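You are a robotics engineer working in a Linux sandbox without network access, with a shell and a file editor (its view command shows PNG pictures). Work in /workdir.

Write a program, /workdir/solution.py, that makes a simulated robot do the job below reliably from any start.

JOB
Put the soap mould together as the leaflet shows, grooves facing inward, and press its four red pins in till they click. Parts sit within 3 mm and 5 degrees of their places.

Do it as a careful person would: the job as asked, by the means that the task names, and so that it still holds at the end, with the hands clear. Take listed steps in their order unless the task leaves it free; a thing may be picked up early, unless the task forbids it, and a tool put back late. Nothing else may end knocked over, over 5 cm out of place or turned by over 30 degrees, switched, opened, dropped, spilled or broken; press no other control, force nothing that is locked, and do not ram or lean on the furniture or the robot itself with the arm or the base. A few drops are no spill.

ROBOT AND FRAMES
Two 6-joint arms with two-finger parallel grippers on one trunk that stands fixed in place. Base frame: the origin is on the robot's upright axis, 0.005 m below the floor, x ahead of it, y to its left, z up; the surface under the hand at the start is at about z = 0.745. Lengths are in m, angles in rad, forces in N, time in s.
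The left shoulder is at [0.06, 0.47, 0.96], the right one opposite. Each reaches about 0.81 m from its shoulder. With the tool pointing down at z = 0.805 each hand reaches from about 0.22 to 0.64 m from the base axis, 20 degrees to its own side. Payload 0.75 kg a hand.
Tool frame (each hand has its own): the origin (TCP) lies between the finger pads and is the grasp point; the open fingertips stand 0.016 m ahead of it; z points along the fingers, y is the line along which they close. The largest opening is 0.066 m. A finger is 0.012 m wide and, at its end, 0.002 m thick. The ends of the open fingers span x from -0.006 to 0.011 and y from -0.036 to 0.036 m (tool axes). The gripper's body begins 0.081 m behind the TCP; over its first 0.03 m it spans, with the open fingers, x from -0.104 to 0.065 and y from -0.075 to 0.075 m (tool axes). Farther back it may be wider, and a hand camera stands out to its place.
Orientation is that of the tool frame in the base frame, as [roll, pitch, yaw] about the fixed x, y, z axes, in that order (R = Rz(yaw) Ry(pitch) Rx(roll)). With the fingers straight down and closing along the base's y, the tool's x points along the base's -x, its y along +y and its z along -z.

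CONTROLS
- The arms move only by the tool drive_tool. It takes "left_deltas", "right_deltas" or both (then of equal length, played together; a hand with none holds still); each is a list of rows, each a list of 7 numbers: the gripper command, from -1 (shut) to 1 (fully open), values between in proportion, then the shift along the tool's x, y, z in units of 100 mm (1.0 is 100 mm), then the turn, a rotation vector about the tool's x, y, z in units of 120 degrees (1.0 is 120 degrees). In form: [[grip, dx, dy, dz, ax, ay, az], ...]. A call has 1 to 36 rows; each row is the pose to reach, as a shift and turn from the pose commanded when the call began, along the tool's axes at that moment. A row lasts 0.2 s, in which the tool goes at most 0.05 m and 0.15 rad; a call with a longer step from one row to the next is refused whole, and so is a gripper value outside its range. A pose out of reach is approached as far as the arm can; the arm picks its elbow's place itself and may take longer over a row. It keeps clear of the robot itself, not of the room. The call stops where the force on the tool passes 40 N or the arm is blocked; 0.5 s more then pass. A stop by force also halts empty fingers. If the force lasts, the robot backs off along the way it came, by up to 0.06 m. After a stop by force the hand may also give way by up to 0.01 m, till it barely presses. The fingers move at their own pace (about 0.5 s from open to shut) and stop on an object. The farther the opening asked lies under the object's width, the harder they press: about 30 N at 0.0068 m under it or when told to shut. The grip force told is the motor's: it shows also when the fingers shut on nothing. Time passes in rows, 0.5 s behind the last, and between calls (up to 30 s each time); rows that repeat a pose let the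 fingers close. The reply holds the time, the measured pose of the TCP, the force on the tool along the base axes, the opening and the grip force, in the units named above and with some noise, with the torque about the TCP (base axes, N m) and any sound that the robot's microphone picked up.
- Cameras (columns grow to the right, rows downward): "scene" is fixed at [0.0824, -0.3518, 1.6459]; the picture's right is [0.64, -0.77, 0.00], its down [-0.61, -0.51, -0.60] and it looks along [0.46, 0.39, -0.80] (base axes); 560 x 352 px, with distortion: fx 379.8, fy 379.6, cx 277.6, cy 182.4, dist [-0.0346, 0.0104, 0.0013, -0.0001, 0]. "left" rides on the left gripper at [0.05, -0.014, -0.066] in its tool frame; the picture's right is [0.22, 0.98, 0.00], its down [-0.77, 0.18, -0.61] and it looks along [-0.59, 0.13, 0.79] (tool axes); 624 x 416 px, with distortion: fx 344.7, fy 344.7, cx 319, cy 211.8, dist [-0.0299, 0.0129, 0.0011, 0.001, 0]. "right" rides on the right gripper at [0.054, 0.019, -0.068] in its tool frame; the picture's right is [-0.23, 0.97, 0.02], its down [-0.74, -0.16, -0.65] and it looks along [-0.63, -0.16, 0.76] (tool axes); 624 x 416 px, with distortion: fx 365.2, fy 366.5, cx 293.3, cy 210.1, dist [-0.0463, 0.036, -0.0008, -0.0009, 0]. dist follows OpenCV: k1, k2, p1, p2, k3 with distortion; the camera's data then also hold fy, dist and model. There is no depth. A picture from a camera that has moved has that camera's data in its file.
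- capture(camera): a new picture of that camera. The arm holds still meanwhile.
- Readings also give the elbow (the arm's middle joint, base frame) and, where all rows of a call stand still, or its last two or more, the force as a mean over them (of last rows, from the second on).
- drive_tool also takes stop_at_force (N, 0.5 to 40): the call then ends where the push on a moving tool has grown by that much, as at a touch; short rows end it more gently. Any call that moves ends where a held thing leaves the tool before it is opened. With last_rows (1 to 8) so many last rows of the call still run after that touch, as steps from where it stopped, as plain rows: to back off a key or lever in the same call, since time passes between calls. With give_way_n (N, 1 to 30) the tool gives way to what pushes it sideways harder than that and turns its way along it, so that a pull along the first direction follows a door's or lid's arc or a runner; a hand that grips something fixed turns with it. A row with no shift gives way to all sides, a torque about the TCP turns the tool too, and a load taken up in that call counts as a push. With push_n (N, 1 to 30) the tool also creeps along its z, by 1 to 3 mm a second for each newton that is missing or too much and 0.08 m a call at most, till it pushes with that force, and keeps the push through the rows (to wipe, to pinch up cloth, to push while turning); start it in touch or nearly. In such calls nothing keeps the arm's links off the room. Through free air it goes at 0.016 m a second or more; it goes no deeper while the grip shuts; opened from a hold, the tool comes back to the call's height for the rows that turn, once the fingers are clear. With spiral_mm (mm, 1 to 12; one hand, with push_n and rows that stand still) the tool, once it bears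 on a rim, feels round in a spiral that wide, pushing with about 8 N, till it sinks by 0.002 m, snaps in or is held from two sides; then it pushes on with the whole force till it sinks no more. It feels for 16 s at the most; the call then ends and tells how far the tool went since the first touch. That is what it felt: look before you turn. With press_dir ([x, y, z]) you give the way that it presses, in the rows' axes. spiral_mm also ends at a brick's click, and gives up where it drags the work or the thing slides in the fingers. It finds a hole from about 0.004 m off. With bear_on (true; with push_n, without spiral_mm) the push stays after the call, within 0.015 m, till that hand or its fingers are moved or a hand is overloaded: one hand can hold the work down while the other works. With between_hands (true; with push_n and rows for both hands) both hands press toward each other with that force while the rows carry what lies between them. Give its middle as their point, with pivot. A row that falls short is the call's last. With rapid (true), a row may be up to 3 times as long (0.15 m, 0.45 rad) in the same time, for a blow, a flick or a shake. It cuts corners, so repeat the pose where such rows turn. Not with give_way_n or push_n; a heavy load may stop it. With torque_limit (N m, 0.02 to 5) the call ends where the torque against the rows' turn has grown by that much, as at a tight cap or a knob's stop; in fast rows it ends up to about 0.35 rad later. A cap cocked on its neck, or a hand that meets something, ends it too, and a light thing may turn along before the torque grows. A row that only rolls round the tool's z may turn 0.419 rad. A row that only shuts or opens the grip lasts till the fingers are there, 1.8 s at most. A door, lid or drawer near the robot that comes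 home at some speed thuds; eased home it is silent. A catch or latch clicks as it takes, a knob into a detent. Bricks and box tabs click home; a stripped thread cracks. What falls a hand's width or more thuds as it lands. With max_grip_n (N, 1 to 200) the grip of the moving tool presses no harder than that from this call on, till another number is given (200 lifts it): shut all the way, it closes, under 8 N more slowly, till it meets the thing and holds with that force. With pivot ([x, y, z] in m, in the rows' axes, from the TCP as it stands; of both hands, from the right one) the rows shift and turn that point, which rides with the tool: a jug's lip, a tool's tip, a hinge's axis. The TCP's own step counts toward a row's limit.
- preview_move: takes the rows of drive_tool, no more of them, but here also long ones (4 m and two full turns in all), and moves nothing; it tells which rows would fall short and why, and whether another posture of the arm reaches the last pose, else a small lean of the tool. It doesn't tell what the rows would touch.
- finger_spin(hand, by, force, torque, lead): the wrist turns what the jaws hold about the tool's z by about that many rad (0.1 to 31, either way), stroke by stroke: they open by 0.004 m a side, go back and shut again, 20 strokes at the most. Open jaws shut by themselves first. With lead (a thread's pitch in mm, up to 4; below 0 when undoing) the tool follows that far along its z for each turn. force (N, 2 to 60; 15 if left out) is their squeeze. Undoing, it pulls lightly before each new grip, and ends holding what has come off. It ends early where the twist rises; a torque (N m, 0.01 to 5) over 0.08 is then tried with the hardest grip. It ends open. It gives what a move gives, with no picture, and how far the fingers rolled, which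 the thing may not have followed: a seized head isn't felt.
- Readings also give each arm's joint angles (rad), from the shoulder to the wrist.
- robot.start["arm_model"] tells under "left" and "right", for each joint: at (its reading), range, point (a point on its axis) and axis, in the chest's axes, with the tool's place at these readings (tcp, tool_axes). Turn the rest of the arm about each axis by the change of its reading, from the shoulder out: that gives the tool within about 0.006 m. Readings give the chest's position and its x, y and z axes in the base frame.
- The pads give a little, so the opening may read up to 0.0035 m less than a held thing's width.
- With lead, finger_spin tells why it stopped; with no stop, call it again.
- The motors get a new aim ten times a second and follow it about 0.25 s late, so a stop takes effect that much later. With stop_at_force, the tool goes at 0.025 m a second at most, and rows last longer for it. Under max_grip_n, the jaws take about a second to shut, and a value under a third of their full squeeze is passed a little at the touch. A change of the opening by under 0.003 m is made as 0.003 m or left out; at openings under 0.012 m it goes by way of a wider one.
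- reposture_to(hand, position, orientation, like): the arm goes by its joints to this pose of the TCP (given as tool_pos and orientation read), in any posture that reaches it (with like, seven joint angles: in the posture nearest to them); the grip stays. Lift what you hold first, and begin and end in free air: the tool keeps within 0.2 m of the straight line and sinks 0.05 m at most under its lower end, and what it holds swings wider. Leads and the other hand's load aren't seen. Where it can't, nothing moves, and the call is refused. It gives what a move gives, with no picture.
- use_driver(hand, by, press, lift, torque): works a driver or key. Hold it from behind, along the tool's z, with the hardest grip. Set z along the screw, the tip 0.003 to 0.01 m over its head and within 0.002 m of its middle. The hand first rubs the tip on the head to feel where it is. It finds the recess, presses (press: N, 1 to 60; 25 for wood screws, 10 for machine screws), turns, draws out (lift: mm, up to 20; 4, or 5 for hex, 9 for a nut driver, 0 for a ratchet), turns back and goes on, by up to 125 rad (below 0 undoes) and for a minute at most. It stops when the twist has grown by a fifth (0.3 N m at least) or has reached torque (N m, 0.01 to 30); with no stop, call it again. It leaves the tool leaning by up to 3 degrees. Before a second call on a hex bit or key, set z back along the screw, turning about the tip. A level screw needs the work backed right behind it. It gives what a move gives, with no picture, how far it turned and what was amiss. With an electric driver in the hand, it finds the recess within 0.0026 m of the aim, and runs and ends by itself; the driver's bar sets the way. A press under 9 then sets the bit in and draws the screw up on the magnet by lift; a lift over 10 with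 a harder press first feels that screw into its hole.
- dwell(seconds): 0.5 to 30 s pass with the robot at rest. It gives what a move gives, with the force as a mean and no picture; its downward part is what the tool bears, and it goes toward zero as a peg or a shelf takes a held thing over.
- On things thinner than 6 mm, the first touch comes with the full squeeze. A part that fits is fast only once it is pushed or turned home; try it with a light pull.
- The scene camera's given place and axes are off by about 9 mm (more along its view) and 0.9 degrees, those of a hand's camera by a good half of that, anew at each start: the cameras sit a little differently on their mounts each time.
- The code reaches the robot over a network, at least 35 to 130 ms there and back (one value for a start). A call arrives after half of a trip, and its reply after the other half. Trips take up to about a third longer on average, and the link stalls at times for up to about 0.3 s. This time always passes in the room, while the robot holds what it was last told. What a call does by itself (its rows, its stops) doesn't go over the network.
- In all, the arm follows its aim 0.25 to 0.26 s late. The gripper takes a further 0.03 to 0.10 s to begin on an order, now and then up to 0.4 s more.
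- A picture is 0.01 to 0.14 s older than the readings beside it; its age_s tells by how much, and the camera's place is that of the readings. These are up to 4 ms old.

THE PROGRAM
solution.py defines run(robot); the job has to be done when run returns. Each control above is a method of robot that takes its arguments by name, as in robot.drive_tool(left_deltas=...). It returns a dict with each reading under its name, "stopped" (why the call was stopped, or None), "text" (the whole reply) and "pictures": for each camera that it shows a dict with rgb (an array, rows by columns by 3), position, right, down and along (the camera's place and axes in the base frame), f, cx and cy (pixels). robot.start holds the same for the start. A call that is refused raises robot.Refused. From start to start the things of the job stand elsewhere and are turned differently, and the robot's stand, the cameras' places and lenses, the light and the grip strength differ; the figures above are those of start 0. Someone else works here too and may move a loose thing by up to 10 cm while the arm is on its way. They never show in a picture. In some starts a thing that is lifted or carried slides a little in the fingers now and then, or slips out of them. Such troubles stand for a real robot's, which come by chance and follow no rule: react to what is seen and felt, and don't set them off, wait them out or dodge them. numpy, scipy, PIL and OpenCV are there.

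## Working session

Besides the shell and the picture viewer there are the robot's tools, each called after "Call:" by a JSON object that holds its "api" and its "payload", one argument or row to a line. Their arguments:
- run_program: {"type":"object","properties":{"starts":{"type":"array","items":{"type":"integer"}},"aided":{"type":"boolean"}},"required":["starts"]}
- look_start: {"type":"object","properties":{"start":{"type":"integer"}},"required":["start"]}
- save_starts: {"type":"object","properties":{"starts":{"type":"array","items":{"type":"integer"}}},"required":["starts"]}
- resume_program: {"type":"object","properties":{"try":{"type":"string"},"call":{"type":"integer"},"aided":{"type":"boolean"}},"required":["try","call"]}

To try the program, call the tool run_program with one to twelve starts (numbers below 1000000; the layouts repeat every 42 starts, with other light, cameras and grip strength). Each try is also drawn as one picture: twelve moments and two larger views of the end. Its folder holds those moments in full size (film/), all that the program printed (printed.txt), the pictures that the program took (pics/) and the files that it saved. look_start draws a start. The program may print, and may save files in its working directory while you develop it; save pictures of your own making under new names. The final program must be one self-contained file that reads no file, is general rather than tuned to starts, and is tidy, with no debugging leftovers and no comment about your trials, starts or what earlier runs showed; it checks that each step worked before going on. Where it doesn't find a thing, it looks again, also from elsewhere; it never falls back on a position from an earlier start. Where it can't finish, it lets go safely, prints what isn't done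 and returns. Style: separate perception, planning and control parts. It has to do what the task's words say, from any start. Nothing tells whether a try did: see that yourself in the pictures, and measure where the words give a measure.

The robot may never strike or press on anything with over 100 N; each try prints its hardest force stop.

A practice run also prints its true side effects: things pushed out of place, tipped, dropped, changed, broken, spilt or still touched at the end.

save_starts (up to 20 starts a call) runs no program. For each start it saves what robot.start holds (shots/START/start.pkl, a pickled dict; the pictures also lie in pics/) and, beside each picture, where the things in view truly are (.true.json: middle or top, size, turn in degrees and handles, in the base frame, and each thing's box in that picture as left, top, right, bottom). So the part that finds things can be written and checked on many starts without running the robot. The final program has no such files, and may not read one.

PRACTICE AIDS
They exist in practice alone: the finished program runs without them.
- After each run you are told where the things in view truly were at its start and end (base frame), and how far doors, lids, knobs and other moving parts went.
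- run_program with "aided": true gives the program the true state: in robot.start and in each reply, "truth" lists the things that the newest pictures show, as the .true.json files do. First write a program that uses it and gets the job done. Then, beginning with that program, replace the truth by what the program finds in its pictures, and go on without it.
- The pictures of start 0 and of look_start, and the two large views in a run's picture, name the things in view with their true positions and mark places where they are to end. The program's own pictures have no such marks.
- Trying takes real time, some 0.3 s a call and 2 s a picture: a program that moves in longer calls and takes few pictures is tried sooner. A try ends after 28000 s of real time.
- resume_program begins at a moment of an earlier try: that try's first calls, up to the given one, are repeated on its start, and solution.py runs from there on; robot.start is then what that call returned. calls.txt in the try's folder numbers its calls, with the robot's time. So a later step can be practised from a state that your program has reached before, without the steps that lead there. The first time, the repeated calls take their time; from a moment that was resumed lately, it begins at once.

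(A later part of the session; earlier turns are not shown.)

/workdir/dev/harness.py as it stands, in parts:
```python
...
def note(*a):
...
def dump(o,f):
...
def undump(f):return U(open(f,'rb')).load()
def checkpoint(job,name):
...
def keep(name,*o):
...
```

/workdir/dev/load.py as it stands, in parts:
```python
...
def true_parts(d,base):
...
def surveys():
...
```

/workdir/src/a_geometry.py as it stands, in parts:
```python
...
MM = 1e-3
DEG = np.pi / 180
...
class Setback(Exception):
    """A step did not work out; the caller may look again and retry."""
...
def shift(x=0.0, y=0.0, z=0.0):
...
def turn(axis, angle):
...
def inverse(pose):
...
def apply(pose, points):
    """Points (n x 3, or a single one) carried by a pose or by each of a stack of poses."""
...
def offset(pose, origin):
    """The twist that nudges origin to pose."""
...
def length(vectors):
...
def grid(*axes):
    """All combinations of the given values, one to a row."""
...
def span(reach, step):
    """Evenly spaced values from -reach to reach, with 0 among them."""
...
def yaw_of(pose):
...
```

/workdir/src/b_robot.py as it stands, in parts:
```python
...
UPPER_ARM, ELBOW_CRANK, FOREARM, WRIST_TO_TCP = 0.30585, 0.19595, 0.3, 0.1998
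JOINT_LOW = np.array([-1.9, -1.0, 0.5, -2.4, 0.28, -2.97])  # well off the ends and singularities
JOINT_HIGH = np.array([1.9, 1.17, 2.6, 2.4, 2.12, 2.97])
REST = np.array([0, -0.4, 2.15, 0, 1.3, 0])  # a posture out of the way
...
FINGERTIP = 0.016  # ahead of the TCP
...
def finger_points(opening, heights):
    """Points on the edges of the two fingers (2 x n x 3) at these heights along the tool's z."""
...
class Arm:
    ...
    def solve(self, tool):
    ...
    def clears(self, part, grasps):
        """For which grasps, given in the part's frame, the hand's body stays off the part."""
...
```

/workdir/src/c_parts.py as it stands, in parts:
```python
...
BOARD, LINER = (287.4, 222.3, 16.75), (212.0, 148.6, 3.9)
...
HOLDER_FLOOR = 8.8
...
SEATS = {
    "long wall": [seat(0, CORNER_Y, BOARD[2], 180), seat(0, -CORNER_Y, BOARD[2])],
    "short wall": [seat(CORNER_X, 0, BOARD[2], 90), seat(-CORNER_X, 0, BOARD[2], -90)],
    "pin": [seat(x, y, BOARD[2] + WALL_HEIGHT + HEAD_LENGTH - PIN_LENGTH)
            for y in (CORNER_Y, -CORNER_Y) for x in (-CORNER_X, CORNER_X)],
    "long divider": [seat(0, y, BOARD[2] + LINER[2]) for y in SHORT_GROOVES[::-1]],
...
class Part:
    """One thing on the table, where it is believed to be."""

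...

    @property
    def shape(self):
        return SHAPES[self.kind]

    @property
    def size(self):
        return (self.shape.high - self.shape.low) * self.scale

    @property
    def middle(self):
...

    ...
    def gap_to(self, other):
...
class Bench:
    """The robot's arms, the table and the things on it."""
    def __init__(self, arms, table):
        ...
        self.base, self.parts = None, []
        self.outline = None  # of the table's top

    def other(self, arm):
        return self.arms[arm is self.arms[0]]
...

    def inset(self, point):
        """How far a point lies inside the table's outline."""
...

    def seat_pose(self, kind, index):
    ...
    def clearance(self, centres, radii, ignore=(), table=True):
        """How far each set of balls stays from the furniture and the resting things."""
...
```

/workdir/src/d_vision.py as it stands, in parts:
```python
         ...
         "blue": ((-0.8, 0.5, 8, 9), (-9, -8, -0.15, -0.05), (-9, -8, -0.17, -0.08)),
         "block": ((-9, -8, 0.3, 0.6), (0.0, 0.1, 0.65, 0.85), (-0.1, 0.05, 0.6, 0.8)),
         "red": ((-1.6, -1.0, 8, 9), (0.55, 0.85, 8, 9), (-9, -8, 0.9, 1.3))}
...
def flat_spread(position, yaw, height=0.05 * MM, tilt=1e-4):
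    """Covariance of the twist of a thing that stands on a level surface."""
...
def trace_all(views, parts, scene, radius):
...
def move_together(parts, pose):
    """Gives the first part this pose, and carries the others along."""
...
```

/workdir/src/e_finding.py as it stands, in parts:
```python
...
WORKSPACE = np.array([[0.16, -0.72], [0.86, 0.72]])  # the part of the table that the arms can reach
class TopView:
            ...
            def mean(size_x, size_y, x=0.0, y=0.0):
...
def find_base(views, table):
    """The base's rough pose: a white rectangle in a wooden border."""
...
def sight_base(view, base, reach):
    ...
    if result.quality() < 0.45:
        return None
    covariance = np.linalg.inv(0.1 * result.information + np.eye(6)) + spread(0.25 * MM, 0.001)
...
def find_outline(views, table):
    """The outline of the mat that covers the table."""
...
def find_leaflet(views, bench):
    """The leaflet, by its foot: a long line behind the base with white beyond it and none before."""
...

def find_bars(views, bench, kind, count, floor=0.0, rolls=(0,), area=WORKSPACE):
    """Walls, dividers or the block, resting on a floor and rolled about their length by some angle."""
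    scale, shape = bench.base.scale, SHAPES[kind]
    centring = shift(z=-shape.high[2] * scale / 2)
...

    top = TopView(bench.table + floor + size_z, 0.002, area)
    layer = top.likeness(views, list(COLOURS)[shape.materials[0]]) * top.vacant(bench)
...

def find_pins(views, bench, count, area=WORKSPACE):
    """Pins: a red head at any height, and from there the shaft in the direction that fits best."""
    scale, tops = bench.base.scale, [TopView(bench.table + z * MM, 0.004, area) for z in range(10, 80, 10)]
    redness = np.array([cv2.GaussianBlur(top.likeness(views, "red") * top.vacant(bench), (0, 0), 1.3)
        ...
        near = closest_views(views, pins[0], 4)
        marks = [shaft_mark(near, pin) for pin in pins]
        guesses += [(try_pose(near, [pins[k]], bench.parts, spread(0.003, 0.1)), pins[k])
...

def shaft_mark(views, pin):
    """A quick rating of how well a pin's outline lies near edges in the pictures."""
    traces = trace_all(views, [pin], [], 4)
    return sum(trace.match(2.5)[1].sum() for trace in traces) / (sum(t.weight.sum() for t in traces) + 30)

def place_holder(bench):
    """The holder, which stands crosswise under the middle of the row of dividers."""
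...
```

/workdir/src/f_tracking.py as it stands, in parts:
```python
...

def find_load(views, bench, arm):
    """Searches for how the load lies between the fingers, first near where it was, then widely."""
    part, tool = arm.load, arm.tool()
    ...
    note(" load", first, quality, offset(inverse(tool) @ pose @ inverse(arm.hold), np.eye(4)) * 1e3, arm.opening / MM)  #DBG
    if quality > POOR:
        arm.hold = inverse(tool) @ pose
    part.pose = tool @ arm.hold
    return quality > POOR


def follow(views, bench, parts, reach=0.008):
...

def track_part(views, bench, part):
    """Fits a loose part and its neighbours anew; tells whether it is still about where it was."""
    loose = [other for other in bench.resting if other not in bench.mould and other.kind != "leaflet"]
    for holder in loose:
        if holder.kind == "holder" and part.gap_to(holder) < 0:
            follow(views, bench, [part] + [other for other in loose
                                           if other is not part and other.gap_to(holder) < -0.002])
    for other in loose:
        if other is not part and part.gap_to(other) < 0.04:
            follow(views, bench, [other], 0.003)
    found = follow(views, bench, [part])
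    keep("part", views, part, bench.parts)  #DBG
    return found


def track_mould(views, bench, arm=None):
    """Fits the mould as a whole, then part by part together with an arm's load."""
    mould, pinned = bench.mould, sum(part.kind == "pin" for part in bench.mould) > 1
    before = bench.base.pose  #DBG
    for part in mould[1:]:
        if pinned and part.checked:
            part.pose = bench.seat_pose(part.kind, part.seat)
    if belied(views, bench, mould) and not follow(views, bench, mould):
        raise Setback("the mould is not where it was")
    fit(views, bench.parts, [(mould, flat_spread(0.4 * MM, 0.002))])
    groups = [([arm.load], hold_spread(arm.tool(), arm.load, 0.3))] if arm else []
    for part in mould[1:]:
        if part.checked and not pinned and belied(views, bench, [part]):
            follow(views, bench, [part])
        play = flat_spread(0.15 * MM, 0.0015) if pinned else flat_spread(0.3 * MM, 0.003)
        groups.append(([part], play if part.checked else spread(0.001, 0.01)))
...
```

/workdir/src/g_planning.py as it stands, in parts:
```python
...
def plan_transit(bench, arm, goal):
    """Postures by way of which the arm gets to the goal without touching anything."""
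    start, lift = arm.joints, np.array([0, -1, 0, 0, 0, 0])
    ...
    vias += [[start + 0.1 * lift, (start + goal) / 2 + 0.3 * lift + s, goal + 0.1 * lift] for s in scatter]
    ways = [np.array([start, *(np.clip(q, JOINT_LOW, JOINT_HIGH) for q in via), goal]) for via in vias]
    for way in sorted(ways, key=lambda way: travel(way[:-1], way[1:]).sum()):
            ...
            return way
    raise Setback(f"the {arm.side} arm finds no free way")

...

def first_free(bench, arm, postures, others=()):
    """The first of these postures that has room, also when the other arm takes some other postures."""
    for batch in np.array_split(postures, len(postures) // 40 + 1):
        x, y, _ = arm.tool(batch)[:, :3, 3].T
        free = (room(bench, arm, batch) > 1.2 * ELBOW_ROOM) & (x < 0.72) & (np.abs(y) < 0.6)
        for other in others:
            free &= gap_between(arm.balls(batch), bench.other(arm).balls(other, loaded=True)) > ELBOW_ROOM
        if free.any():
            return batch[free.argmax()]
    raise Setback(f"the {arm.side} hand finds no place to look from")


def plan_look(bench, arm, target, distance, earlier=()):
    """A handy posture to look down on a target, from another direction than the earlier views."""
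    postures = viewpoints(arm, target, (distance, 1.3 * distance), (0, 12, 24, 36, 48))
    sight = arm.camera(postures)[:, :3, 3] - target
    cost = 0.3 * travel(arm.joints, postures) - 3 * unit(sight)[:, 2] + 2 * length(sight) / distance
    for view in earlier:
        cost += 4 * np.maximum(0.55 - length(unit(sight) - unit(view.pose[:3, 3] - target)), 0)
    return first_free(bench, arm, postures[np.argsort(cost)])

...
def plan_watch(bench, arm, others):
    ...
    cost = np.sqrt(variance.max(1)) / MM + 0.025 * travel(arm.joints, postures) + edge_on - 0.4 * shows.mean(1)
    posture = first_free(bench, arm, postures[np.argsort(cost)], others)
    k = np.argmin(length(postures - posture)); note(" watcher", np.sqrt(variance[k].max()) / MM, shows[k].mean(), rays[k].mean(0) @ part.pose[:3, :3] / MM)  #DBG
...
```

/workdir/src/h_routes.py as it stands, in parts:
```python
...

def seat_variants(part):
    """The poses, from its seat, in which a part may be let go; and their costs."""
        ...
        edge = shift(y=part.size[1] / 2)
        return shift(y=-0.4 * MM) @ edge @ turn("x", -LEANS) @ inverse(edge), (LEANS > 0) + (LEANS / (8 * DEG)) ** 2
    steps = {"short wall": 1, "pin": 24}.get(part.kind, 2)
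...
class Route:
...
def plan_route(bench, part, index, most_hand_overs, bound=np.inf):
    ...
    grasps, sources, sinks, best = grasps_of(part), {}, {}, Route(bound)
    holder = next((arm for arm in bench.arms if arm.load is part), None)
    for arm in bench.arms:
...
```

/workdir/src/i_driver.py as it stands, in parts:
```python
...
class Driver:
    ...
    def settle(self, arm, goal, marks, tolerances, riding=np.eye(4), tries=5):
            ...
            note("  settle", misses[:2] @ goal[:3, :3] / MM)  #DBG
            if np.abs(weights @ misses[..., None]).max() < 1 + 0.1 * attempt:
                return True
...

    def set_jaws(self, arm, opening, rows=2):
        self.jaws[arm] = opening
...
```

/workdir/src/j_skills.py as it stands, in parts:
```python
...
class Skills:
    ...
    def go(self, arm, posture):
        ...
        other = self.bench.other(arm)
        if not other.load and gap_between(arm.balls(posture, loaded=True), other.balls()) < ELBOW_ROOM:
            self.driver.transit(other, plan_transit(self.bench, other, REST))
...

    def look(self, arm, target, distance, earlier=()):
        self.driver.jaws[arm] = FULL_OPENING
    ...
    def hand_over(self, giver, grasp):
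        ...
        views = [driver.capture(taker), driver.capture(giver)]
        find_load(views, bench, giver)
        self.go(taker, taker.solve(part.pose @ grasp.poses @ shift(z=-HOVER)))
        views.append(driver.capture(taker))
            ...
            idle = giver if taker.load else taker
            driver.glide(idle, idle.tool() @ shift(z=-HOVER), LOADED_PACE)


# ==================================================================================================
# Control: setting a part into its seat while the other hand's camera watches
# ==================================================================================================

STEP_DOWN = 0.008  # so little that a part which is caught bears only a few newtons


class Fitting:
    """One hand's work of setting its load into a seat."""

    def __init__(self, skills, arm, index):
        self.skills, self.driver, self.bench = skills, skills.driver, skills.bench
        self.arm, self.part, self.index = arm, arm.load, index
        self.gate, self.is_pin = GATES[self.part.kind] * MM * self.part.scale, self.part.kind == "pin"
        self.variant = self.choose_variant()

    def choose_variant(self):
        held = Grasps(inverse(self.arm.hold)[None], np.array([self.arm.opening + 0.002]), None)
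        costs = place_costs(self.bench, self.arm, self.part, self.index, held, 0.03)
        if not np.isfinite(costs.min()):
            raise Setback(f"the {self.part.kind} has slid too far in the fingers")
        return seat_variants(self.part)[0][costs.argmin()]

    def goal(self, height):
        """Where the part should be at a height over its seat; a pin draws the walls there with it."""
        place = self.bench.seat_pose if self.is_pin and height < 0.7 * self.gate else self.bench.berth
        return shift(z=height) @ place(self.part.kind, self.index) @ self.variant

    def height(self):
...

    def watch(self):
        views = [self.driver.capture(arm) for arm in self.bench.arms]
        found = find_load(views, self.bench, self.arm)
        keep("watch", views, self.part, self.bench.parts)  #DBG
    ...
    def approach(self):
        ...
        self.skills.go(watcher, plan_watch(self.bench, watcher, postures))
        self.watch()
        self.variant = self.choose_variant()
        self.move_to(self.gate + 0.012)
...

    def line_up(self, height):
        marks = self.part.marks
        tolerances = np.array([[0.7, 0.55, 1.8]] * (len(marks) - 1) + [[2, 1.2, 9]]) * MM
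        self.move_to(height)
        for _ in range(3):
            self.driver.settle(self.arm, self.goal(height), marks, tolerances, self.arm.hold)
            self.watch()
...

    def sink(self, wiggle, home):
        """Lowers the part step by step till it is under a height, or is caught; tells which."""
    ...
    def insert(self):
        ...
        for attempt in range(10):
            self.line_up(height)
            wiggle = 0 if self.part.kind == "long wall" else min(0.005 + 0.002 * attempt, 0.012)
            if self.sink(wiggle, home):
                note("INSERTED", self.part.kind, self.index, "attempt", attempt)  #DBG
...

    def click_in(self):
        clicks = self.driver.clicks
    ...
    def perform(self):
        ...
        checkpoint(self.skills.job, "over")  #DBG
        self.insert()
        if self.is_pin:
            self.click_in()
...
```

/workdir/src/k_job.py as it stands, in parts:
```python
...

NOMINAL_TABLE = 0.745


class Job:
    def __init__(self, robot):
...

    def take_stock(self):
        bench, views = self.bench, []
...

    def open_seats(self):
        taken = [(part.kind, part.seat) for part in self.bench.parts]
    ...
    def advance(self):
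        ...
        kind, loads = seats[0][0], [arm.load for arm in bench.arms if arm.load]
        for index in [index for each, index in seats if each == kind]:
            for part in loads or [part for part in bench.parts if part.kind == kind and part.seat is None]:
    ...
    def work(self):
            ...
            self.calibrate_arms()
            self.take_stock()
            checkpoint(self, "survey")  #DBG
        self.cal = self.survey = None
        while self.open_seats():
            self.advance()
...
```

```bash
cd /workdir && export OPENBLAS_NUM_THREADS=1 && python - <<'EOF'
from tools.sub import sub,between
sub('d_','"block": ((-9, -8, 0.3, 0.6)','"block": ((-9, -8, 0.6, 0.9)')
sub('b_','''JOINT_LOW = np.array([-1.9, -1.0, 0.5,''','''JOINT_LOW = np.array([-1.9, -1.0, 0.48,''')
sub('b_','[1.9, 1.17, 2.6','[1.9, 1.2, 2.6')
sub('c_','''    def inset(self''','''    @property
    def loose(self):
        return [part for part in self.resting if part.seat is None and part.kind not in ("base", "leaflet")]

    def whim(self, count):
        """Random costs, growing with the setbacks in a row, so that a plan that failed isn't repeated."""
        return self.setbacks * self.dice.random(count)

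    def inset(self''')
sub('c_','''of the table's top
''','''of the table's top
        self.setbacks, self.dice = 0, np.random.default_rng(0)
''')
# tracking
sub('f_','''def find_load(views, bench, arm):
    """Searches for how the load lies between the fingers, first near where it was, then widely."""''','''def slide_along(views, bench, part, covariance):
    """Moves a bar to where it fits best along its length, which its long edges alone don't tell."""
    pose, finds = part.pose, []
    twists = np.outer(span(0.009, 0.001), np.r_[pose[:3, 0], 0, 0, 0])
    for slide in span(0.045, 0.015):
        part.pose = pose @ shift(slide)
        finds.append((try_pose(views, [part], bench.parts, covariance, twists) - abs(slide), part.pose))
    part.pose = max(finds, key=lambda find: find[0])[1]
    note("  slide", np.array([q for q, _ in finds]) * 100, length(part.pose[:3, 3] - pose[:3, 3]) / MM)  #DBG


def find_load(views, bench, arm, carried=False):
    """Searches for how the load lies between the fingers, first near where it was, then widely."""''')
sub('f_','''    if quality > POOR:
        arm.hold = inverse(tool) @ pose
''','''    if quality > POOR:
        part.pose = pose
        if carried and part.kind != "pin":
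            slide_along(views, bench, part, hold_spread(tool, part))
        arm.hold = inverse(tool) @ part.pose
''')
between('f_','def track_part','def track_mould','''def track_part(views, bench, part):
    """Fits a loose part and its neighbours anew; tells whether it is still about where it was."""
    others, before = [other for other in bench.loose if other is not part], part.middle
    for holder in others:
        if holder.kind == "holder" and part.gap_to(holder) < -0.002:
            follow(views, bench, [part] + [other for other in others if other.gap_to(holder) < -0.002])
    for other in others:
        if part.gap_to(other) < 0.04:
            follow(views, bench, [other], 0.003)
    found = follow(views, bench, [part])
    if found and part.kind != "pin":
        slide_along(views, bench, part, part_spread(part))
    keep("part", views, part, bench.parts)  #DBG
    return found and length(part.middle - before) < 0.02


def find_mould(views, bench):
    """Finds the mould anew, wherever it may have been moved; tells whether that worked."""
    mould, rough, finds = bench.mould, find_base(views, bench.table), []
    for pose in [bench.base.pose] + ([rough.pose] if rough else []):
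        move_together(mould, pose)
        twists = sliding_twists(pose, span(0.016, 0.002), span(0.016, 0.002), span(0.07, 0.01))
        finds.append((try_pose(views, mould, bench.parts, flat_spread(0.004, 0.02), twists), bench.base.pose))
    quality, pose = max(finds, key=lambda find: find[0])
    move_together(mould, pose)
    note("mould", quality, pose[:3, 3] / MM, yaw_of(pose) / DEG)  #DBG
    return quality > POOR


''')
open('src/e_finding.py','a').write('''

def lacking(bench, kind):
    return len(SEATS[kind]) - sum(part.kind == kind for part in bench.parts)


def find_stock(views, bench):
    """Finds all the loose things anew: first those that stand as they should, then any that lie."""
    bench.parts = [part for part in bench.parts if part not in bench.loose]
    bars = [kind for kind in SEATS if kind != "pin"]
    for kind in bars:
        floor = HOLDER_FLOOR * MM * ("divider" in kind)
        bench.parts += find_bars(views, bench, kind, lacking(bench, kind), floor)
    bench.parts += place_holder(views, bench) + find_bars(views, bench, "block", 1, rolls=(0, np.pi / 2))
    for kind, rolls in itertools.product(bars, [(np.pi / 2, -np.pi / 2), (np.pi,)]):
        bench.parts += find_bars(views, bench, kind, lacking(bench, kind), rolls=rolls)
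    bench.parts += find_pins(views, bench, lacking(bench, "pin"))
''')
between('e_','def place_holder','def lacking','''def place_holder(views, bench):
    """The holder, which stands crosswise under the middles of the upright dividers, if there are any."""
    dividers = [part for part in bench.loose if "divider" in part.kind and part.pose[2, 2] > 0.9]
    if not dividers:
        return []
    x, y, _ = np.mean([part.middle for part in dividers], 0)
    pose = shift(x, y, bench.table) @ turn("z", yaw_of(dividers[0].pose) + np.pi / 2)
    holders = [Part("holder", pose @ shift(slide), bench.base.scale)
               for slide in span(0.014 * (6 - len(dividers)), 0.014)]
    return [max(holders, key=lambda holder: edge_mark(closest_views(views, holder, 4), holder, dividers))]


''')
sub('e_','''def shaft_mark(views, pin):
    """A quick rating of how well a pin's outline lies near edges in the pictures."""
    traces = trace_all(views, [pin], [], 4)''','''def edge_mark(views, part, scene=()):
    """A quick rating of how well a part's outline lies near edges in the pictures."""
    traces = trace_all(views, [part], scene, 4)''')
sub('e_','shaft_mark(near, pin)','edge_mark(near, pin)')
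sub('e_','''rolls=(0,), area=WORKSPACE):
    """Walls, dividers or the block, resting on a floor and rolled about their length by some angle."""
''','''rolls=(0,)):
    """Walls, dividers or the block, resting on a floor and rolled about their length by some angle."""
    if not count:
        return []
''')
sub('e_','size_z, 0.002, area)','size_z, 0.002)')
sub('e_','def find_pins(views, bench, count, area=WORKSPACE):','def find_pins(views, bench, count):')
sub('e_','0.004, area) for z','0.004) for z')
# planning
between('g_','def first_free','def plan_look','''def first_free(bench, arm, postures, others=()):
    """The first of these postures that has room, also when the other arm takes some other postures."""
    other, blocked = bench.other(arm), []
    for batch in np.array_split(postures, len(postures) // 40 + 1):
        x, y, _ = arm.tool(batch)[:, :3, 3].T
        free = (room(bench, arm, batch) > 1.2 * ELBOW_ROOM) & (x < 0.72) & (np.abs(y) < 0.6)
        for joints in others:
            free &= gap_between(arm.balls(batch), other.balls(joints, loaded=True)) > ELBOW_ROOM
        for posture in batch[free]:
            if all(travel(posture, each) > 0.8 for each in blocked):
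                if not other.load or plan_transit(bench, arm, posture) is not None:
                    return posture
                blocked.append(posture)
    raise Setback(f"the {arm.side} hand finds no place to look from")


''')
sub('g_','''    raise Setback(f"the {arm.side} arm finds no free way")''','''    return None''')
sub('g_','"""Postures by way of which the arm gets to the goal without touching anything."""','"""Postures by way of which the arm gets to the goal without touching anything, or None."""')
sub('g_','''    ways = [np.array([start,''','''    first, last = arm.solve(arm.tool(np.array([start, goal])) @ shift(z=-0.07))
    vias += [[first], [last], [first, last]] + [[first, REST + 1.5 * s, last] for s in scatter]
    ways = [np.array([start,''')
sub('g_','''    posture = first_free(bench, arm, postures[np.argsort(cost)], others)''','''    posture = first_free(bench, arm, postures[np.argsort(cost + 2 * bench.whim(len(cost)))], others)''')
sub('g_','''    return first_free(bench, arm, postures[np.argsort(cost)])''','''    return first_free(bench, arm, postures[np.argsort(cost + 2 * bench.whim(len(cost)))])''')
# routes
sub('h_','''        return shift(y=-0.4 * MM) @ edge @ turn("x", -LEANS) @ inverse(edge),''','''        off_liner = shift(y=-(0.3 + LINER[2] * np.tan(LEANS)) * MM)
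        return off_liner @ edge @ turn("x", -LEANS) @ inverse(edge),''')
sub('h_','''    holder = next((arm''','''    grasps.costs += 2 * bench.whim(len(grasps.costs))
    holder = next((arm''')
sub('h_','''def seat_variants''','''def roll_pin(bench, pin):
    """Rolls a lying pin's frame, and with it the grasps, so that the hand leans off what is in its way."""
    grasps, axis = grasps_of(pin), pin.pose[:3, 2]
    level = pin.pose @ turn("z", np.arctan2(pin.pose[2, 1], pin.pose[2, 0]) * (abs(axis[2]) < 0.99))
    options = []
    for lean in np.array([0, -15, 15, -28, 28, -40, 40]) * DEG:
        pin.pose = level @ turn("z", lean)
        cost = min((pick_costs(bench, arm, pin, grasps) + grasps.costs).min() for arm in bench.arms)
        options.append((cost + 4 * abs(lean), pin.pose))
    pin.pose = min(options, key=lambda option: option[0])[1]


def seat_variants''')
open('src/h_routes.py','a').write('''

def plan_put_down(bench, arm):
    """The tool's pose at which its load rests on a free part of the table."""
    part, sign = arm.load, np.sign(arm.mount[1, 3])
    if part.kind == "pin":
        attitudes = turn("y", 83 * DEG) @ turn("z", np.arange(0, 360, 45) * DEG)
    else:
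        attitudes = turn("x", np.arange(0, 360, 90) * DEG)
    balls = part.balls()
    lowest = (apply(attitudes, balls[:, :3])[..., 2] - balls[:, 3]).min(1)
    x, y, yaw = grid(np.arange(0.26, 0.68, 0.05), sign * np.arange(0.05, 0.6, 0.05), np.arange(0, 360, 30)).T
    poses = ((shift(x, y, bench.table) @ turn("z", yaw * DEG))[:, None] @ shift(z=-lowest) @ attitudes).reshape(-1, 4, 4)
    tools = poses @ inverse(arm.hold)
    costs = np.where(tools[:, 2, 2] < -0.35, 3 * tools[:, 2, 2] + reach_costs(arm, tools, 0.1), np.inf)
    if (left := np.isfinite(costs)).any():
        gaps = bench.clearance(apply(poses[left], balls[:, :3]), balls[:, 3], table=False)
        insets = np.array([min(map(bench.inset, marks)) for marks in apply(poses[left], part.marks)])
        costs[left] += 4 * shortage(gaps, 0.06, 0.02) + 4 * shortage(insets, 0.1, 0.04)
    if (left := np.isfinite(costs)).any():
        costs[left] += body_costs(bench, arm, tools[left], 0.002)
    if not np.isfinite(costs.min()):
        raise Setback(f"there is no place to put the {part.kind} down")
    return tools[costs.argmin()]


# ==================================================================================================
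# Planning: drawing the base a few centimetres nearer where its far side is hard to reach
# ==================================================================================================

DRAW_COST = 3.0
DRAW_LIMIT = 0.04  # how far the base's middle may end from where it stood
FRICTION_RADIUS = 0.15  # the distance from the base's middle at which the table's friction acts


def far_side_cost(bench):
    wall = Part("long wall", np.eye(4), bench.base.scale)
    grasps = grasps_of(wall)
    usable = [(arm, grasps[arm.clears(wall, grasps.poses)]) for arm in bench.arms]
    return min((place_costs(bench, arm, wall, 0, own) + own.costs).min() for arm, own in usable)


def drawn(base, hook, distance):
    """The base's pose after a point on it has been drawn some way toward the robot."""
    lever = np.array([-hook[1], hook[0]]) / FRICTION_RADIUS
    slide = np.linalg.solve(np.eye(2) + np.outer(lever, lever), [0, -distance])
    return base.pose @ shift(*slide) @ turn("z", lever @ slide / FRICTION_RADIUS)


def plan_hook(bench, arm, hook):
    """The tool's pose, and its cost, with the shut fingertips on the board just behind the liner."""
    azimuth, tilt, roll = grid(np.arange(-90, 91, 15), np.arange(15, 60, 5), np.arange(0, 360, 15)).T * DEG
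    tools = turn("z", azimuth) @ turn("y", np.pi - tilt) @ turn("z", roll) @ shift(z=-FINGERTIP)
    lowest = apply(tools, finger_points(0, FINGER_LEVELS[:1]).reshape(-1, 3))[..., 2].min(1)
    tools = shift(*apply(bench.base.pose, hook + [0, 0.014, 0])) @ shift(z=-lowest) @ tools
    costs = reach_costs(arm, tools, 0.1) + body_costs(bench, arm, tools, 0.008)
    costs += 8 * (tools[:, :3, 2] @ bench.base.pose[:3, 1]) ** 2
    return tools[costs.argmin()], costs.min()


def plan_draw(bench, home):
    """The arm, its pose, the point on the liner's far edge and the distance to draw it; or None."""
    base, pose = bench.base, bench.base.pose
    best, least = None, far_side_cost(bench)
    gaps = np.array([part.gap_to(base) for part in bench.loose])
    note("far side", least)  #DBG
    for along in span(0.09, 0.03):
        hook = np.array([along, LINER[1] / 2 * MM, BOARD[2] * MM]) * base.scale
        tool, strain, arm = min(((*plan_hook(bench, arm, hook), arm) for arm in bench.arms), key=lambda plan: plan[1])
        for distance in np.arange(0.012, 0.06, 0.007):
            base.pose = drawn(base, hook, distance)
            stray = offset(base.pose, home)
            if length(stray[:2]) < DRAW_LIMIT and abs(stray[5]) < 20 * DEG:
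                crowding = np.minimum(gaps, 0.012) - [part.gap_to(base) for part in bench.loose]
                cost = DRAW_COST + 0.2 * strain + far_side_cost(bench) + (crowding.max(initial=0) / 0.008) ** 2
                if cost < least:
                    best, least = (arm, tool, hook, distance), cost
            base.pose = pose
    note("draw", least, *((best[0].side, best[1][:3, 2], best[2] / MM, best[3] / MM) if best else ()))  #DBG
    return best
''')
# driver
sub('i_','''    def set_jaws''','''    def drag(self, arm, goal):
        """Commands a pose, however far the tool trails it."""
        return self.send(arm, self.rows([self.command[arm], arm.solve(goal) + SAG], (0.003, 0.02)))

    def set_jaws''')
sub('i_','1 + 0.1 * attempt:','1 + 0.5 * attempt / max(tries, 1):')
# skills
between('j_','        if not other.load and gap_between','    def look','''        crowded = gap_between(arm.balls(posture, loaded=True), other.balls()) < ELBOW_ROOM
        way = None if crowded and not other.load else plan_transit(self.bench, arm, posture)
        if way is None and not other.load and (away := plan_transit(self.bench, other, REST)) is not None:
            self.driver.transit(other, away)
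            way = plan_transit(self.bench, arm, posture)
        if way is None:
            raise Setback(f"the {arm.side} arm finds no free way")
        self.driver.transit(arm, way)

''')
sub('j_','''        find_load(views, bench, giver)
        self.go''','''        find_load(views, bench, giver, carried=True)
        self.go''')
sub('j_','''LOADED_PACE)

''','''LOADED_PACE)

    def put_down(self, arm):
        driver, goal = self.driver, plan_put_down(self.bench, arm)
        self.go(arm, arm.solve(shift(z=HOVER + 0.02) @ goal))
        for height in np.arange(0.045, -0.011, -0.005):
            if not driver.glide(arm, shift(z=height) @ goal) or driver.push[arm] > 2.5:
                break
        self.release(arm, 0.02)
        self.rise(arm)

    def draw_base(self, arm, tool, hook, distance):
        """Hooks the shut fingers behind the liner and draws the base toward the robot."""
        driver, base = self.driver, self.bench.base
        way, fingers = -base.pose[:3, 1], finger_points(0, np.linspace(FINGERTIP, 0, 17)).reshape(-1, 3)
        low = apply(inverse(base.pose) @ tool, fingers) - hook
        slack = low[low[:, 2] < LINER[2] * MM, 1].min()
        driver.jaws[arm] = 0
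        self.go(arm, arm.solve(shift(z=HOVER) @ tool))
        self.reach(arm, shift(z=0.01) @ tool, 1.5 * MM)
        driver.glide(arm, shift(z=-0.004) @ tool)
        for aim in np.arange(0.004, slack + distance + 0.04, 0.004):
            ran = driver.drag(arm, shift(*aim * way) @ shift(z=-0.008) @ tool)
            moved = arm.tool()[:3, 3] - tool[:3, 3]
            note(" drag", aim / MM, moved @ base.pose[:3, :3] / MM, np.array(driver.reading[f"{arm.side}_ft_force"]))  #DBG
            if not ran or moved @ way > slack + distance - 0.003:
                break
        base.pose = drawn(base, hook, moved @ way - slack)
        self.rise(arm)

''')
sub('j_','''    def watch(self):
        views = [self.driver.capture(arm) for arm in self.bench.arms]
        found = find_load(views, self.bench, self.arm)''','''    def watch(self, carried=False):
        views = [self.driver.capture(arm) for arm in self.bench.arms]
        found = find_load(views, self.bench, self.arm, carried)''')
sub('j_','''        self.watch()
        self.variant =''','''        self.watch(carried=True)
        self.variant =''')
between('j_','    def line_up','    def sink','''    def line_up(self, height, leeway=1.8, tries=8):
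        """Trims the part to its place at a height, give or take a leeway (in mm) up and down."""
        marks = self.part.marks
        tolerances = np.array([[0.6, 0.5, leeway]] * (len(marks) - 1) + [[2, 1.2, 9]]) * MM
        for _ in range(3):
            self.driver.settle(self.arm, self.goal(height), marks, tolerances, self.arm.hold, tries)
            self.watch()
            if self.driver.settle(self.arm, self.goal(height), marks, 1.5 * tolerances, self.arm.hold, 0):
                break

''')
sub('j_','''            self.line_up(height)
            wiggle = 0 if self.part.kind == "long wall" else min(0.005 + 0.002 * attempt, 0.012)
            if self.sink(wiggle, home):''','''            self.move_to(height)
            self.line_up(height)
            if self.sink(min(0.005 + 0.002 * attempt, 0.012), home):''')
sub('j_','''    def click_in''','''    def stand(self):
        """Stands a long wall beside the liner. Nothing guides it, so it is trimmed as it touches."""
        for attempt in range(5):
            aside = shift(y=-(1.2 + 0.4 * attempt) * MM) @ inverse(self.arm.hold)
            for height in (self.gate + 0.003, 0.001):
                self.driver.glide(self.arm, self.goal(height) @ aside)
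            self.watch()
            if self.height() < 0.003:
                self.line_up(0.4 * MM, leeway=0.9, tries=16)
                if self.height() < 0.002:
                    return
        raise Setback("the long wall does not come down on the board")

    def click_in''')
sub('j_','''        self.insert()
        if self.is_pin''','''        if self.part.kind == "long wall":
            self.stand()
        else:
            self.insert()
        if self.is_pin''')
# job
between('k_','    def take_stock','    def open_seats','''    def relocate_mould(self):
        bench, views = self.bench, []
        for distance, arm in itertools.product((0.36, 0.44), bench.arms):
            if not arm.load:
                views.append(self.skills.look(arm, bench.base.middle, distance, views))
                if len(views) > 1 and find_mould(views, bench):
                    return views
        raise Setback("the mould is not to be found")

    def take_stock(self, views):
        """Looks over the table for the loose things, and again from elsewhere if any are lacking."""
        bench = self.bench
        for targets in SURVEYS:
            for arm, sign in zip(bench.arms, (1, -1)):
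                for x, y in targets:
                    views.append(self.skills.look(arm, np.array([x, sign * y, bench.table]), 0.35))
                self.skills.go(arm, REST)
            self.survey = views  #DBG
            bench.outline = find_outline(views, bench.table)
            find_stock(views, bench)
            if not any(lacking(bench, kind) for kind in SEATS):
                break

    def draw_base_near(self):
        home = self.bench.base.pose
        for _ in range(3):
            plan = plan_draw(self.bench, home)
            if plan is None:
                break
            self.skills.draw_base(*plan)
            self.relocate_mould()

''')
sub('k_','NOMINAL_TABLE = 0.745\n','''NOMINAL_TABLE = 0.745
SURVEYS = (((0.28, 0.02), (0.34, 0.24), (0.56, 0.22), (0.47, 0.35), (0.6, 0.44), (0.38, 0.46)),
           ((0.36, 0.08), (0.22, 0.16), (0.26, 0.38), (0.5, 0.56), (0.7, 0.5), (0.68, 0.3), (0.45, 0.2)))
''')
sub('k_','''            self.take_stock()
            checkpoint(self, "survey")  #DBG
        self.cal = self.survey = None
''','''            self.take_stock([])
            checkpoint(self, "survey")  #DBG
        self.cal = self.survey = None
        if len(self.bench.loose) == len(self.bench.parts) - 2:
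            self.draw_base_near()
''')
sub('k_','''        for index in [index''','''        for pin in bench.loose:
            if pin.kind == kind == "pin" and not loads:
                roll_pin(bench, pin)
        for index in [index''')
EOF
cat >> dev/load.py <<'EOF'
Bench.setbacks=0;Bench.dice=np.random.default_rng(0)
EOF
cat > dev/t_find.py <<'EOF'
from load import *
ims=[];note=lambda *a:0
for d,j in surveys():
    if len(sys.argv)>1 and d.split('start')[1] not in sys.argv[1:]:continue
    b=j.bench;V=j.survey;t0=time.time()
    b.outline=find_outline(V,b.table)
    if not any(p.kind=='leaflet' for p in b.parts):b.parts=[b.base,find_leaflet(j.cal+[j.scene],b)]
    find_stock(V,b);dump(j,d+'/found.pkl')
    T=true_parts(d,b.base);o=[]
    for p in b.parts[2:]:
        t=min([t for t in T if t.kind==p.kind],key=lambda t:length(t.c-p.middle))
        e=(yaw_of(p.pose)-yaw_of(t.pose))/DEG;m=360 if 'wall' in p.kind else 180
        e=(e+m/2)%m-m/2 if p.kind!='pin' else 0;dd=length(t.c-p.middle)*1e3;q=getattr(p,'quality',1)
        if dd>2.5 or abs(e)>1.5 or q<.45:o.append(f"{p.kind} {dd:.1f}/{e:.1f} q{q:.2f}")
    print(d[-12:],len(b.parts),f'{time.time()-t0:.0f}s',' | '.join(o),flush=True)
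EOF
cat > dev/t_route.py <<'EOF'
from load import *
from harness import rdesc
for f in sorted(glob.glob('/workdir/runs/0*/found.pkl')):
    if len(sys.argv)>1 and f.split('start')[1].split('/')[0] not in sys.argv[1:]:continue
    b=undump(f).bench;print(f[-20:],b.base.pose[:3,3]*1e3,yaw_of(b.base.pose)/DEG);t=time.time()
    pl=plan_draw(b,b.base.pose)
    if pl:b.base.pose=drawn(b.base,pl[2],pl[3]);print('   ->',b.base.pose[:3,3]*1e3,yaw_of(b.base.pose)/DEG,min(p.gap_to(b.base) for p in b.loose))
    o=[f'{time.time()-t:.0f}s']
    for kind,seats in SEATS.items():
        for i in range(len(seats)):
            best=Route(np.inf);free=[p for p in b.parts if p.kind==kind and p.seat is None]
            for p in free:
                if kind=='pin':roll_pin(b,p)
                r=plan_route(b,p,i,2,best.cost)
                if r.part:best=r
            lean=''
            if best.part and kind=='long wall':a,g=best.holds[-1];lean=f'L{LEANS[place_costs(b,a,best.part,i,g[None]).argmin()]/DEG:.0f}'
            o.append(f'{best.cost:.1f}/{len(best.holds)}{lean}')
            if free:p=best.part or free[0];p.seat=i;p.pose=b.seat_pose(kind,i)
        o.append('|')
    print('   ',*o,f'{time.time()-t:.0f}s',flush=True)
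EOF
timeout 550 python dev/t_find.py
```

```text
   0    0.0 leaflet 0.645
   0    0.0 guesses long wall [80.5 76.2 68.2 63.7 41.4 40.2 37.9 37.7 37.1 37.1 37.0 36.7]
   0    0.0 guesses short wall [82.6 80.2 79.5 74.1 39.4 38.8 34.7 34.3 30.4 30.4 29.9 29.8]
   0    0.0 guesses long divider [58.9 58.0 49.9 45.3 41.4 41.0 37.6 35.4 33.1 0.0 0.0 0.0]
   0    0.0 guesses short divider [54.1 52.1 51.9 51.8 44.9 43.4 41.9 41.6 38.6 38.2 37.8 37.2]
   0    0.0 guesses block [70.3 35.9 32.8 31.3 23.2 21.6 21.6 21.4 12.4 11.6 10.6 8.8]
   0    0.0 guesses pin [64.2 60.1 59.4 56.9 56.7 54.3 53.8 50.5 49.9 49.5 47.5 37.1]
/011_start10 18 8s pin 2.9/0.0 q0.64 | pin 3.6/0.0 q0.57
   0    0.0 leaflet 0.650
   0    0.0 guesses long wall [74.3 71.5 63.6 63.5 38.2 36.1 35.7 35.2 35.2 34.9 34.1 33.6]
   0    0.0 guesses short wall [72.6 70.2 64.9 61.6 27.1 26.7 23.6 23.6 23.2 22.6 19.1 18.9]
   0    0.0 guesses long divider [70.2 63.9 19.3 16.8 14.6 8.4 7.8 3.8]
   0    0.0 guesses short divider [64.6 64.0 60.9 59.9 47.9 45.4 39.1 35.8 27.5 23.4 14.3 12.5]
   0    0.0 guesses block [76.3 33.1 21.4 17.6 17.4 12.2 9.7 8.7 8.5 8.4 7.0 6.0]
   0    0.0 guesses pin [68.4 65.3 63.2 62.7 62.6 61.1 60.5 53.7 50.9 50.0 47.1 46.1]
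/011_start11 18 8s short divider 2.6/-0.8 q0.65 | short divider 2.7/-0.8 q0.64 | holder 2.7/-0.8 q1.00
   0    0.0 leaflet 0.597
   0    0.0 guesses long wall [73.1 69.5 65.7 61.8 39.5 39.2 38.5 36.4 35.8 35.4 34.9 34.0]
   0    0.0 guesses short wall [72.6 71.1 66.3 65.7 30.1 28.3 27.7 25.6 25.0 23.9 22.7 19.4]
   0    0.0 guesses long divider [70.8 66.7 50.3 46.6 40.6 16.6 14.6 13.9]
   0    0.0 guesses short divider [61.3 53.2 51.1 48.1 45.3 43.2 40.6 38.4 37.5 34.1 32.8 25.3]
   0    0.0 guesses block [79.4 47.0 45.1 43.8 43.8 43.2 40.5 31.5 23.8 21.0 19.1 17.4]
   0    0.0 guesses pin [67.6 67.4 64.2 63.7 63.3 56.2 54.2 53.0 51.5 50.9 47.8 38.1]
/011_start13 18 8s 
   0    0.0 leaflet 0.683
   0    0.0 guesses long wall [77.2 73.5 68.1 62.9 39.9 39.0 36.2 36.2 36.1 35.7 34.6 33.4]
   0    0.0 guesses short wall [80.0 78.3 70.8 69.2 30.0 29.6 25.2 25.0 21.1 21.0 19.4 17.7]
   0    0.0 guesses long divider [65.7 60.3 3.1 0.0 0.0 0.0 0.0 0.0]
   0    0.0 guesses short divider [67.3 62.6 61.1 60.7 36.1 35.7 25.9 25.7 16.6 14.7]
   0    0.0 guesses block [81.0 47.5 40.5 39.9 30.6 17.0 14.4 11.0 11.0 10.8 10.7 9.7]
   0    0.0 guesses pin [65.4 63.5 61.7 60.2 60.1 60.0 57.8 56.5 54.5 47.6 46.6 45.3]
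/011_start16 18 7s 
   0    0.0 leaflet 0.513
   0    0.0 guesses long wall [71.9 71.5 61.5 57.7 38.1 37.8 36.7 35.2 32.4 32.3 31.6 29.7]
   0    0.0 guesses short wall [72.3 71.9 67.9 66.5 20.5 18.4 17.7 15.5 13.8 13.6 13.4 12.7]
   0    0.0 guesses long divider [56.4 52.7 40.6 38.9 37.1 34.8 19.2 18.9 18.7 18.1 16.4 15.9]
   0    0.0 guesses short divider [54.6 51.7 50.9 50.8 44.6 44.0 43.1 42.4 41.1 40.5 39.2 36.8]
   0    0.0 guesses block [38.2 37.1 34.0 32.5 29.0 29.0 28.6 25.7 24.5 23.2 22.9 20.8]
   0    0.0 guesses pin [62.3 61.3 61.0 60.2 59.8 58.8 57.3 57.2 51.1 43.1 42.0 41.4]
/011_start18 18 7s block 1.6/-0.2 q0.38
   0    0.0 leaflet 0.663
   0    0.0 guesses long wall [70.2 66.3 60.8 56.1 36.2 34.1 29.6 29.3 29.1 26.8 26.7 25.9]
   0    0.0 guesses short wall [75.6 72.9 66.9 63.1 18.7 17.4 16.0 15.7 15.5 14.0 11.4 11.3]
   0    0.0 guesses long divider [68.7 62.7 12.4 11.2 9.8 0.0 0.0 0.0]
   0    0.0 guesses short divider [59.2 58.3 57.7 53.4 48.3 45.2 42.8 40.6 38.3 38.2 36.9 34.3]
   0    0.0 guesses block [72.1 38.8 22.4 21.9 19.8 17.7 16.4 15.5 15.3 14.8 14.3 9.4]
   0    0.0 guesses pin [64.1 63.6 60.1 58.4 57.4 56.1 54.5 54.0 45.7 45.1 41.1 38.5]
s/011_start2 18 6s pin 2.6/0.0 q0.64 | pin 2.6/0.0 q0.56
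   0    0.0 leaflet 0.533
   0    0.0 guesses long wall [78.6 75.8 65.8 63.1 41.0 40.3 40.1 38.5 37.7 33.9 33.8 33.3]
   0    0.0 guesses short wall [78.9 78.6 72.4 69.2 46.0 40.6 40.2 39.2 38.7 37.8 33.5 32.0]
   0    0.0 guesses long divider [75.0 73.5 47.1 39.2 36.3 22.0 21.2 19.6]
   0    0.0 guesses short divider [66.7 63.9 62.7 54.7 41.4 38.3 32.2 25.7 20.9 16.5 10.7 8.2]
   0    0.0 guesses block [52.6 52.4 49.3 44.0 34.5 28.1 24.9 24.7 21.3 20.4 20.1 19.7]
   0    0.0 guesses pin [63.9 60.3 59.4 55.7 55.6 54.0 52.0 44.4 36.9 27.3 26.3 26.1]
s/011_start6 16 7s pin 3.9/0.0 q0.60 | pin 2.8/0.0 q0.56
   0    0.0 leaflet 0.684
   0    0.0 guesses long wall [75.8 74.4 62.2 59.9 45.0 44.1 43.5 41.3 41.3 40.6 39.7 38.5]
   0    0.0 guesses short wall [80.5 80.0 70.9 70.4 30.4 30.3 24.5 23.8 22.9 21.5 21.3 20.5]
   0    0.0 guesses long divider [73.3 70.7 18.8 17.3 17.2 0.0 0.0 0.0]
   0    0.0 guesses short divider [63.4 58.9 58.9 47.9 47.3 46.3 45.3 41.8 34.8 33.6 26.0 19.9]
   0    0.0 guesses block [69.4 20.4 19.8 18.6 17.8 17.3 14.0 12.2 11.3 11.0 9.6 7.6]
   0    0.0 guesses pin [64.2 63.1 61.1 60.1 59.9 57.3 52.2 46.3 42.3 24.7 17.0 15.4]
s/011_start9 17 6s pin 3.0/0.0 q0.64 | pin 2.6/0.0 q0.60
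   0    0.0 guesses long wall [70.1 67.7 62.7 61.0 40.9 38.3 36.4 33.2 29.7 28.1 28.1 27.9]
   0    0.0 guesses short wall [75.0 68.5 66.6 64.3 30.3 30.0 29.6 28.8 27.2 25.1 24.7 23.4]
   0    0.0 guesses long divider [67.4 63.3 42.0 33.5 28.1 21.5 21.3 20.4 15.4]
   0    0.0 guesses short divider [61.3 56.6 54.3 46.6 45.4 45.4 40.5 39.8 38.1 34.5 32.8 31.9]
   0    0.0 guesses block [78.7 45.5 14.8 12.6 10.6 10.4 10.1 8.7 8.6 8.6 8.4 7.9]
   0    0.0 guesses pin [65.9 65.9 65.1 64.6 62.4 57.4 55.1 53.1 46.6 45.6 45.5 42.1]
s/012_start0 18 7s short wall 3.6/0.7 q0.75 | short wall 4.8/0.6 q0.68 | short divider 1.8/0.1 q0.40 | pin 3.9/0.0 q0.57
   0    0.0 guesses long wall [70.6 70.6 58.6 58.2 39.6 37.7 37.1 36.9 35.5 33.0 32.3 32.2]
   0    0.0 guesses short wall [76.2 72.3 68.0 63.2 26.5 26.5 26.4 25.2 24.1 23.0 22.3 21.1]
   0    0.0 guesses long divider [67.2 67.1 38.8 32.7 31.3 0.0 0.0 0.0]
   0    0.0 guesses short divider [62.5 60.5 60.0 59.7 46.6 46.2 31.5 19.5 7.6]
   0    0.0 guesses block [68.2 28.8 18.4 18.3 17.5 10.1 8.7 6.9 6.5 5.8 3.0 1.5]
   0    0.0 guesses pin [60.8 60.5 59.4 58.4 57.9 57.7 55.8 55.0 54.0 52.2 47.5 40.9]
/012_start12 18 6s pin 3.2/0.0 q0.61 | pin 3.5/0.0 q0.61 | pin 2.6/0.0 q0.59 | pin 4.9/0.0 q0.58
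   0    0.0 guesses long wall [78.6 78.6 68.0 66.1 42.4 41.4 38.2 38.1 36.0 35.6 32.8 32.0]
   0    0.0 guesses short wall [76.6 76.2 73.6 73.2 26.9 26.3 25.2 24.2 23.9 23.7 22.8 22.0]
   0    0.0 guesses long divider [69.9 67.2 0.0 0.0 0.0 0.0 0.0 0.0]
   0    0.0 guesses short divider [57.6 55.2 53.0 49.5 47.7 47.5 44.1 41.5 41.1 39.7 39.6 38.1]
   0    0.0 guesses block [71.9 25.2 10.5 10.3 9.9 3.5 2.7 2.2 2.0 1.9 0.5 0.4]
   0    0.0 guesses pin [63.7 63.3 59.9 59.0 57.6 56.8 53.7 52.2 48.1 20.0 19.3 17.8]
s/012_start7 17 7s 
   0    0.0 guesses long wall [76.3 74.2 67.1 65.5 38.6 37.1 36.8 33.3 32.4 31.4 29.3 28.8]
   0    0.0 guesses short wall [73.6 69.9 67.6 65.3 18.6 17.5 16.6 16.2 12.9 12.8 8.7 7.9]
   0    0.0 guesses long divider [65.7 55.6 41.6 35.9 32.2 25.8 21.4 14.7 14.3 11.9]
   0    0.0 guesses short divider [57.9 54.4 52.4 49.0 44.7 43.2 40.8 40.5 40.4 38.9 35.4 35.1]
   0    0.0 guesses block [18.2 16.8 14.0 13.3 13.1 11.8 10.9 9.7 9.7 9.1 9.0 7.0]
   0    0.0 guesses pin [68.6 66.5 66.0 65.7 64.6 63.8 62.6 61.0 58.3 57.0 51.0 33.0]
s/013_start1 17 9s short divider 2.5/0.3 q0.49 | pin 3.3/0.0 q0.69 | pin 2.9/0.0 q0.67 | pin 4.0/0.0 q0.66 | pin 2.5/0.0 q0.66
   0    0.0 guesses long wall [74.9 72.9 65.4 63.7 44.2 42.7 39.1 37.0 36.6 35.6 35.2 33.9]
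   0    0.0 guesses short wall [79.4 76.2 71.3 70.6 10.4 10.2 9.9 9.2 8.7 7.9 7.8 7.4]
   0    0.0 guesses long divider [71.1 61.2 8.6 6.0 3.1 2.7 2.6 0.6]
   0    0.0 guesses short divider [52.8 52.7 51.7 46.2 43.8 43.4 43.2 42.9 39.0 36.8 33.4 32.9]
   0    0.0 guesses block [79.7 43.7 16.8 11.8 11.2 10.8 10.8 10.2 10.0 9.8 9.6 7.7]
   0    0.0 guesses pin [68.5 68.2 68.0 67.9 67.0 66.8 66.4 66.2 62.1 59.8 54.8 52.1]
s/013_start3 18 11s long wall 2.6/0.9 q0.75 | long wall 3.4/0.0 q0.73 | short wall 4.0/0.9 q0.79 | short wall 3.0/0.9 q0.76 | short divider 2.7/0.1 q0.52 | short divider 1.8/0.0 q0.43
```

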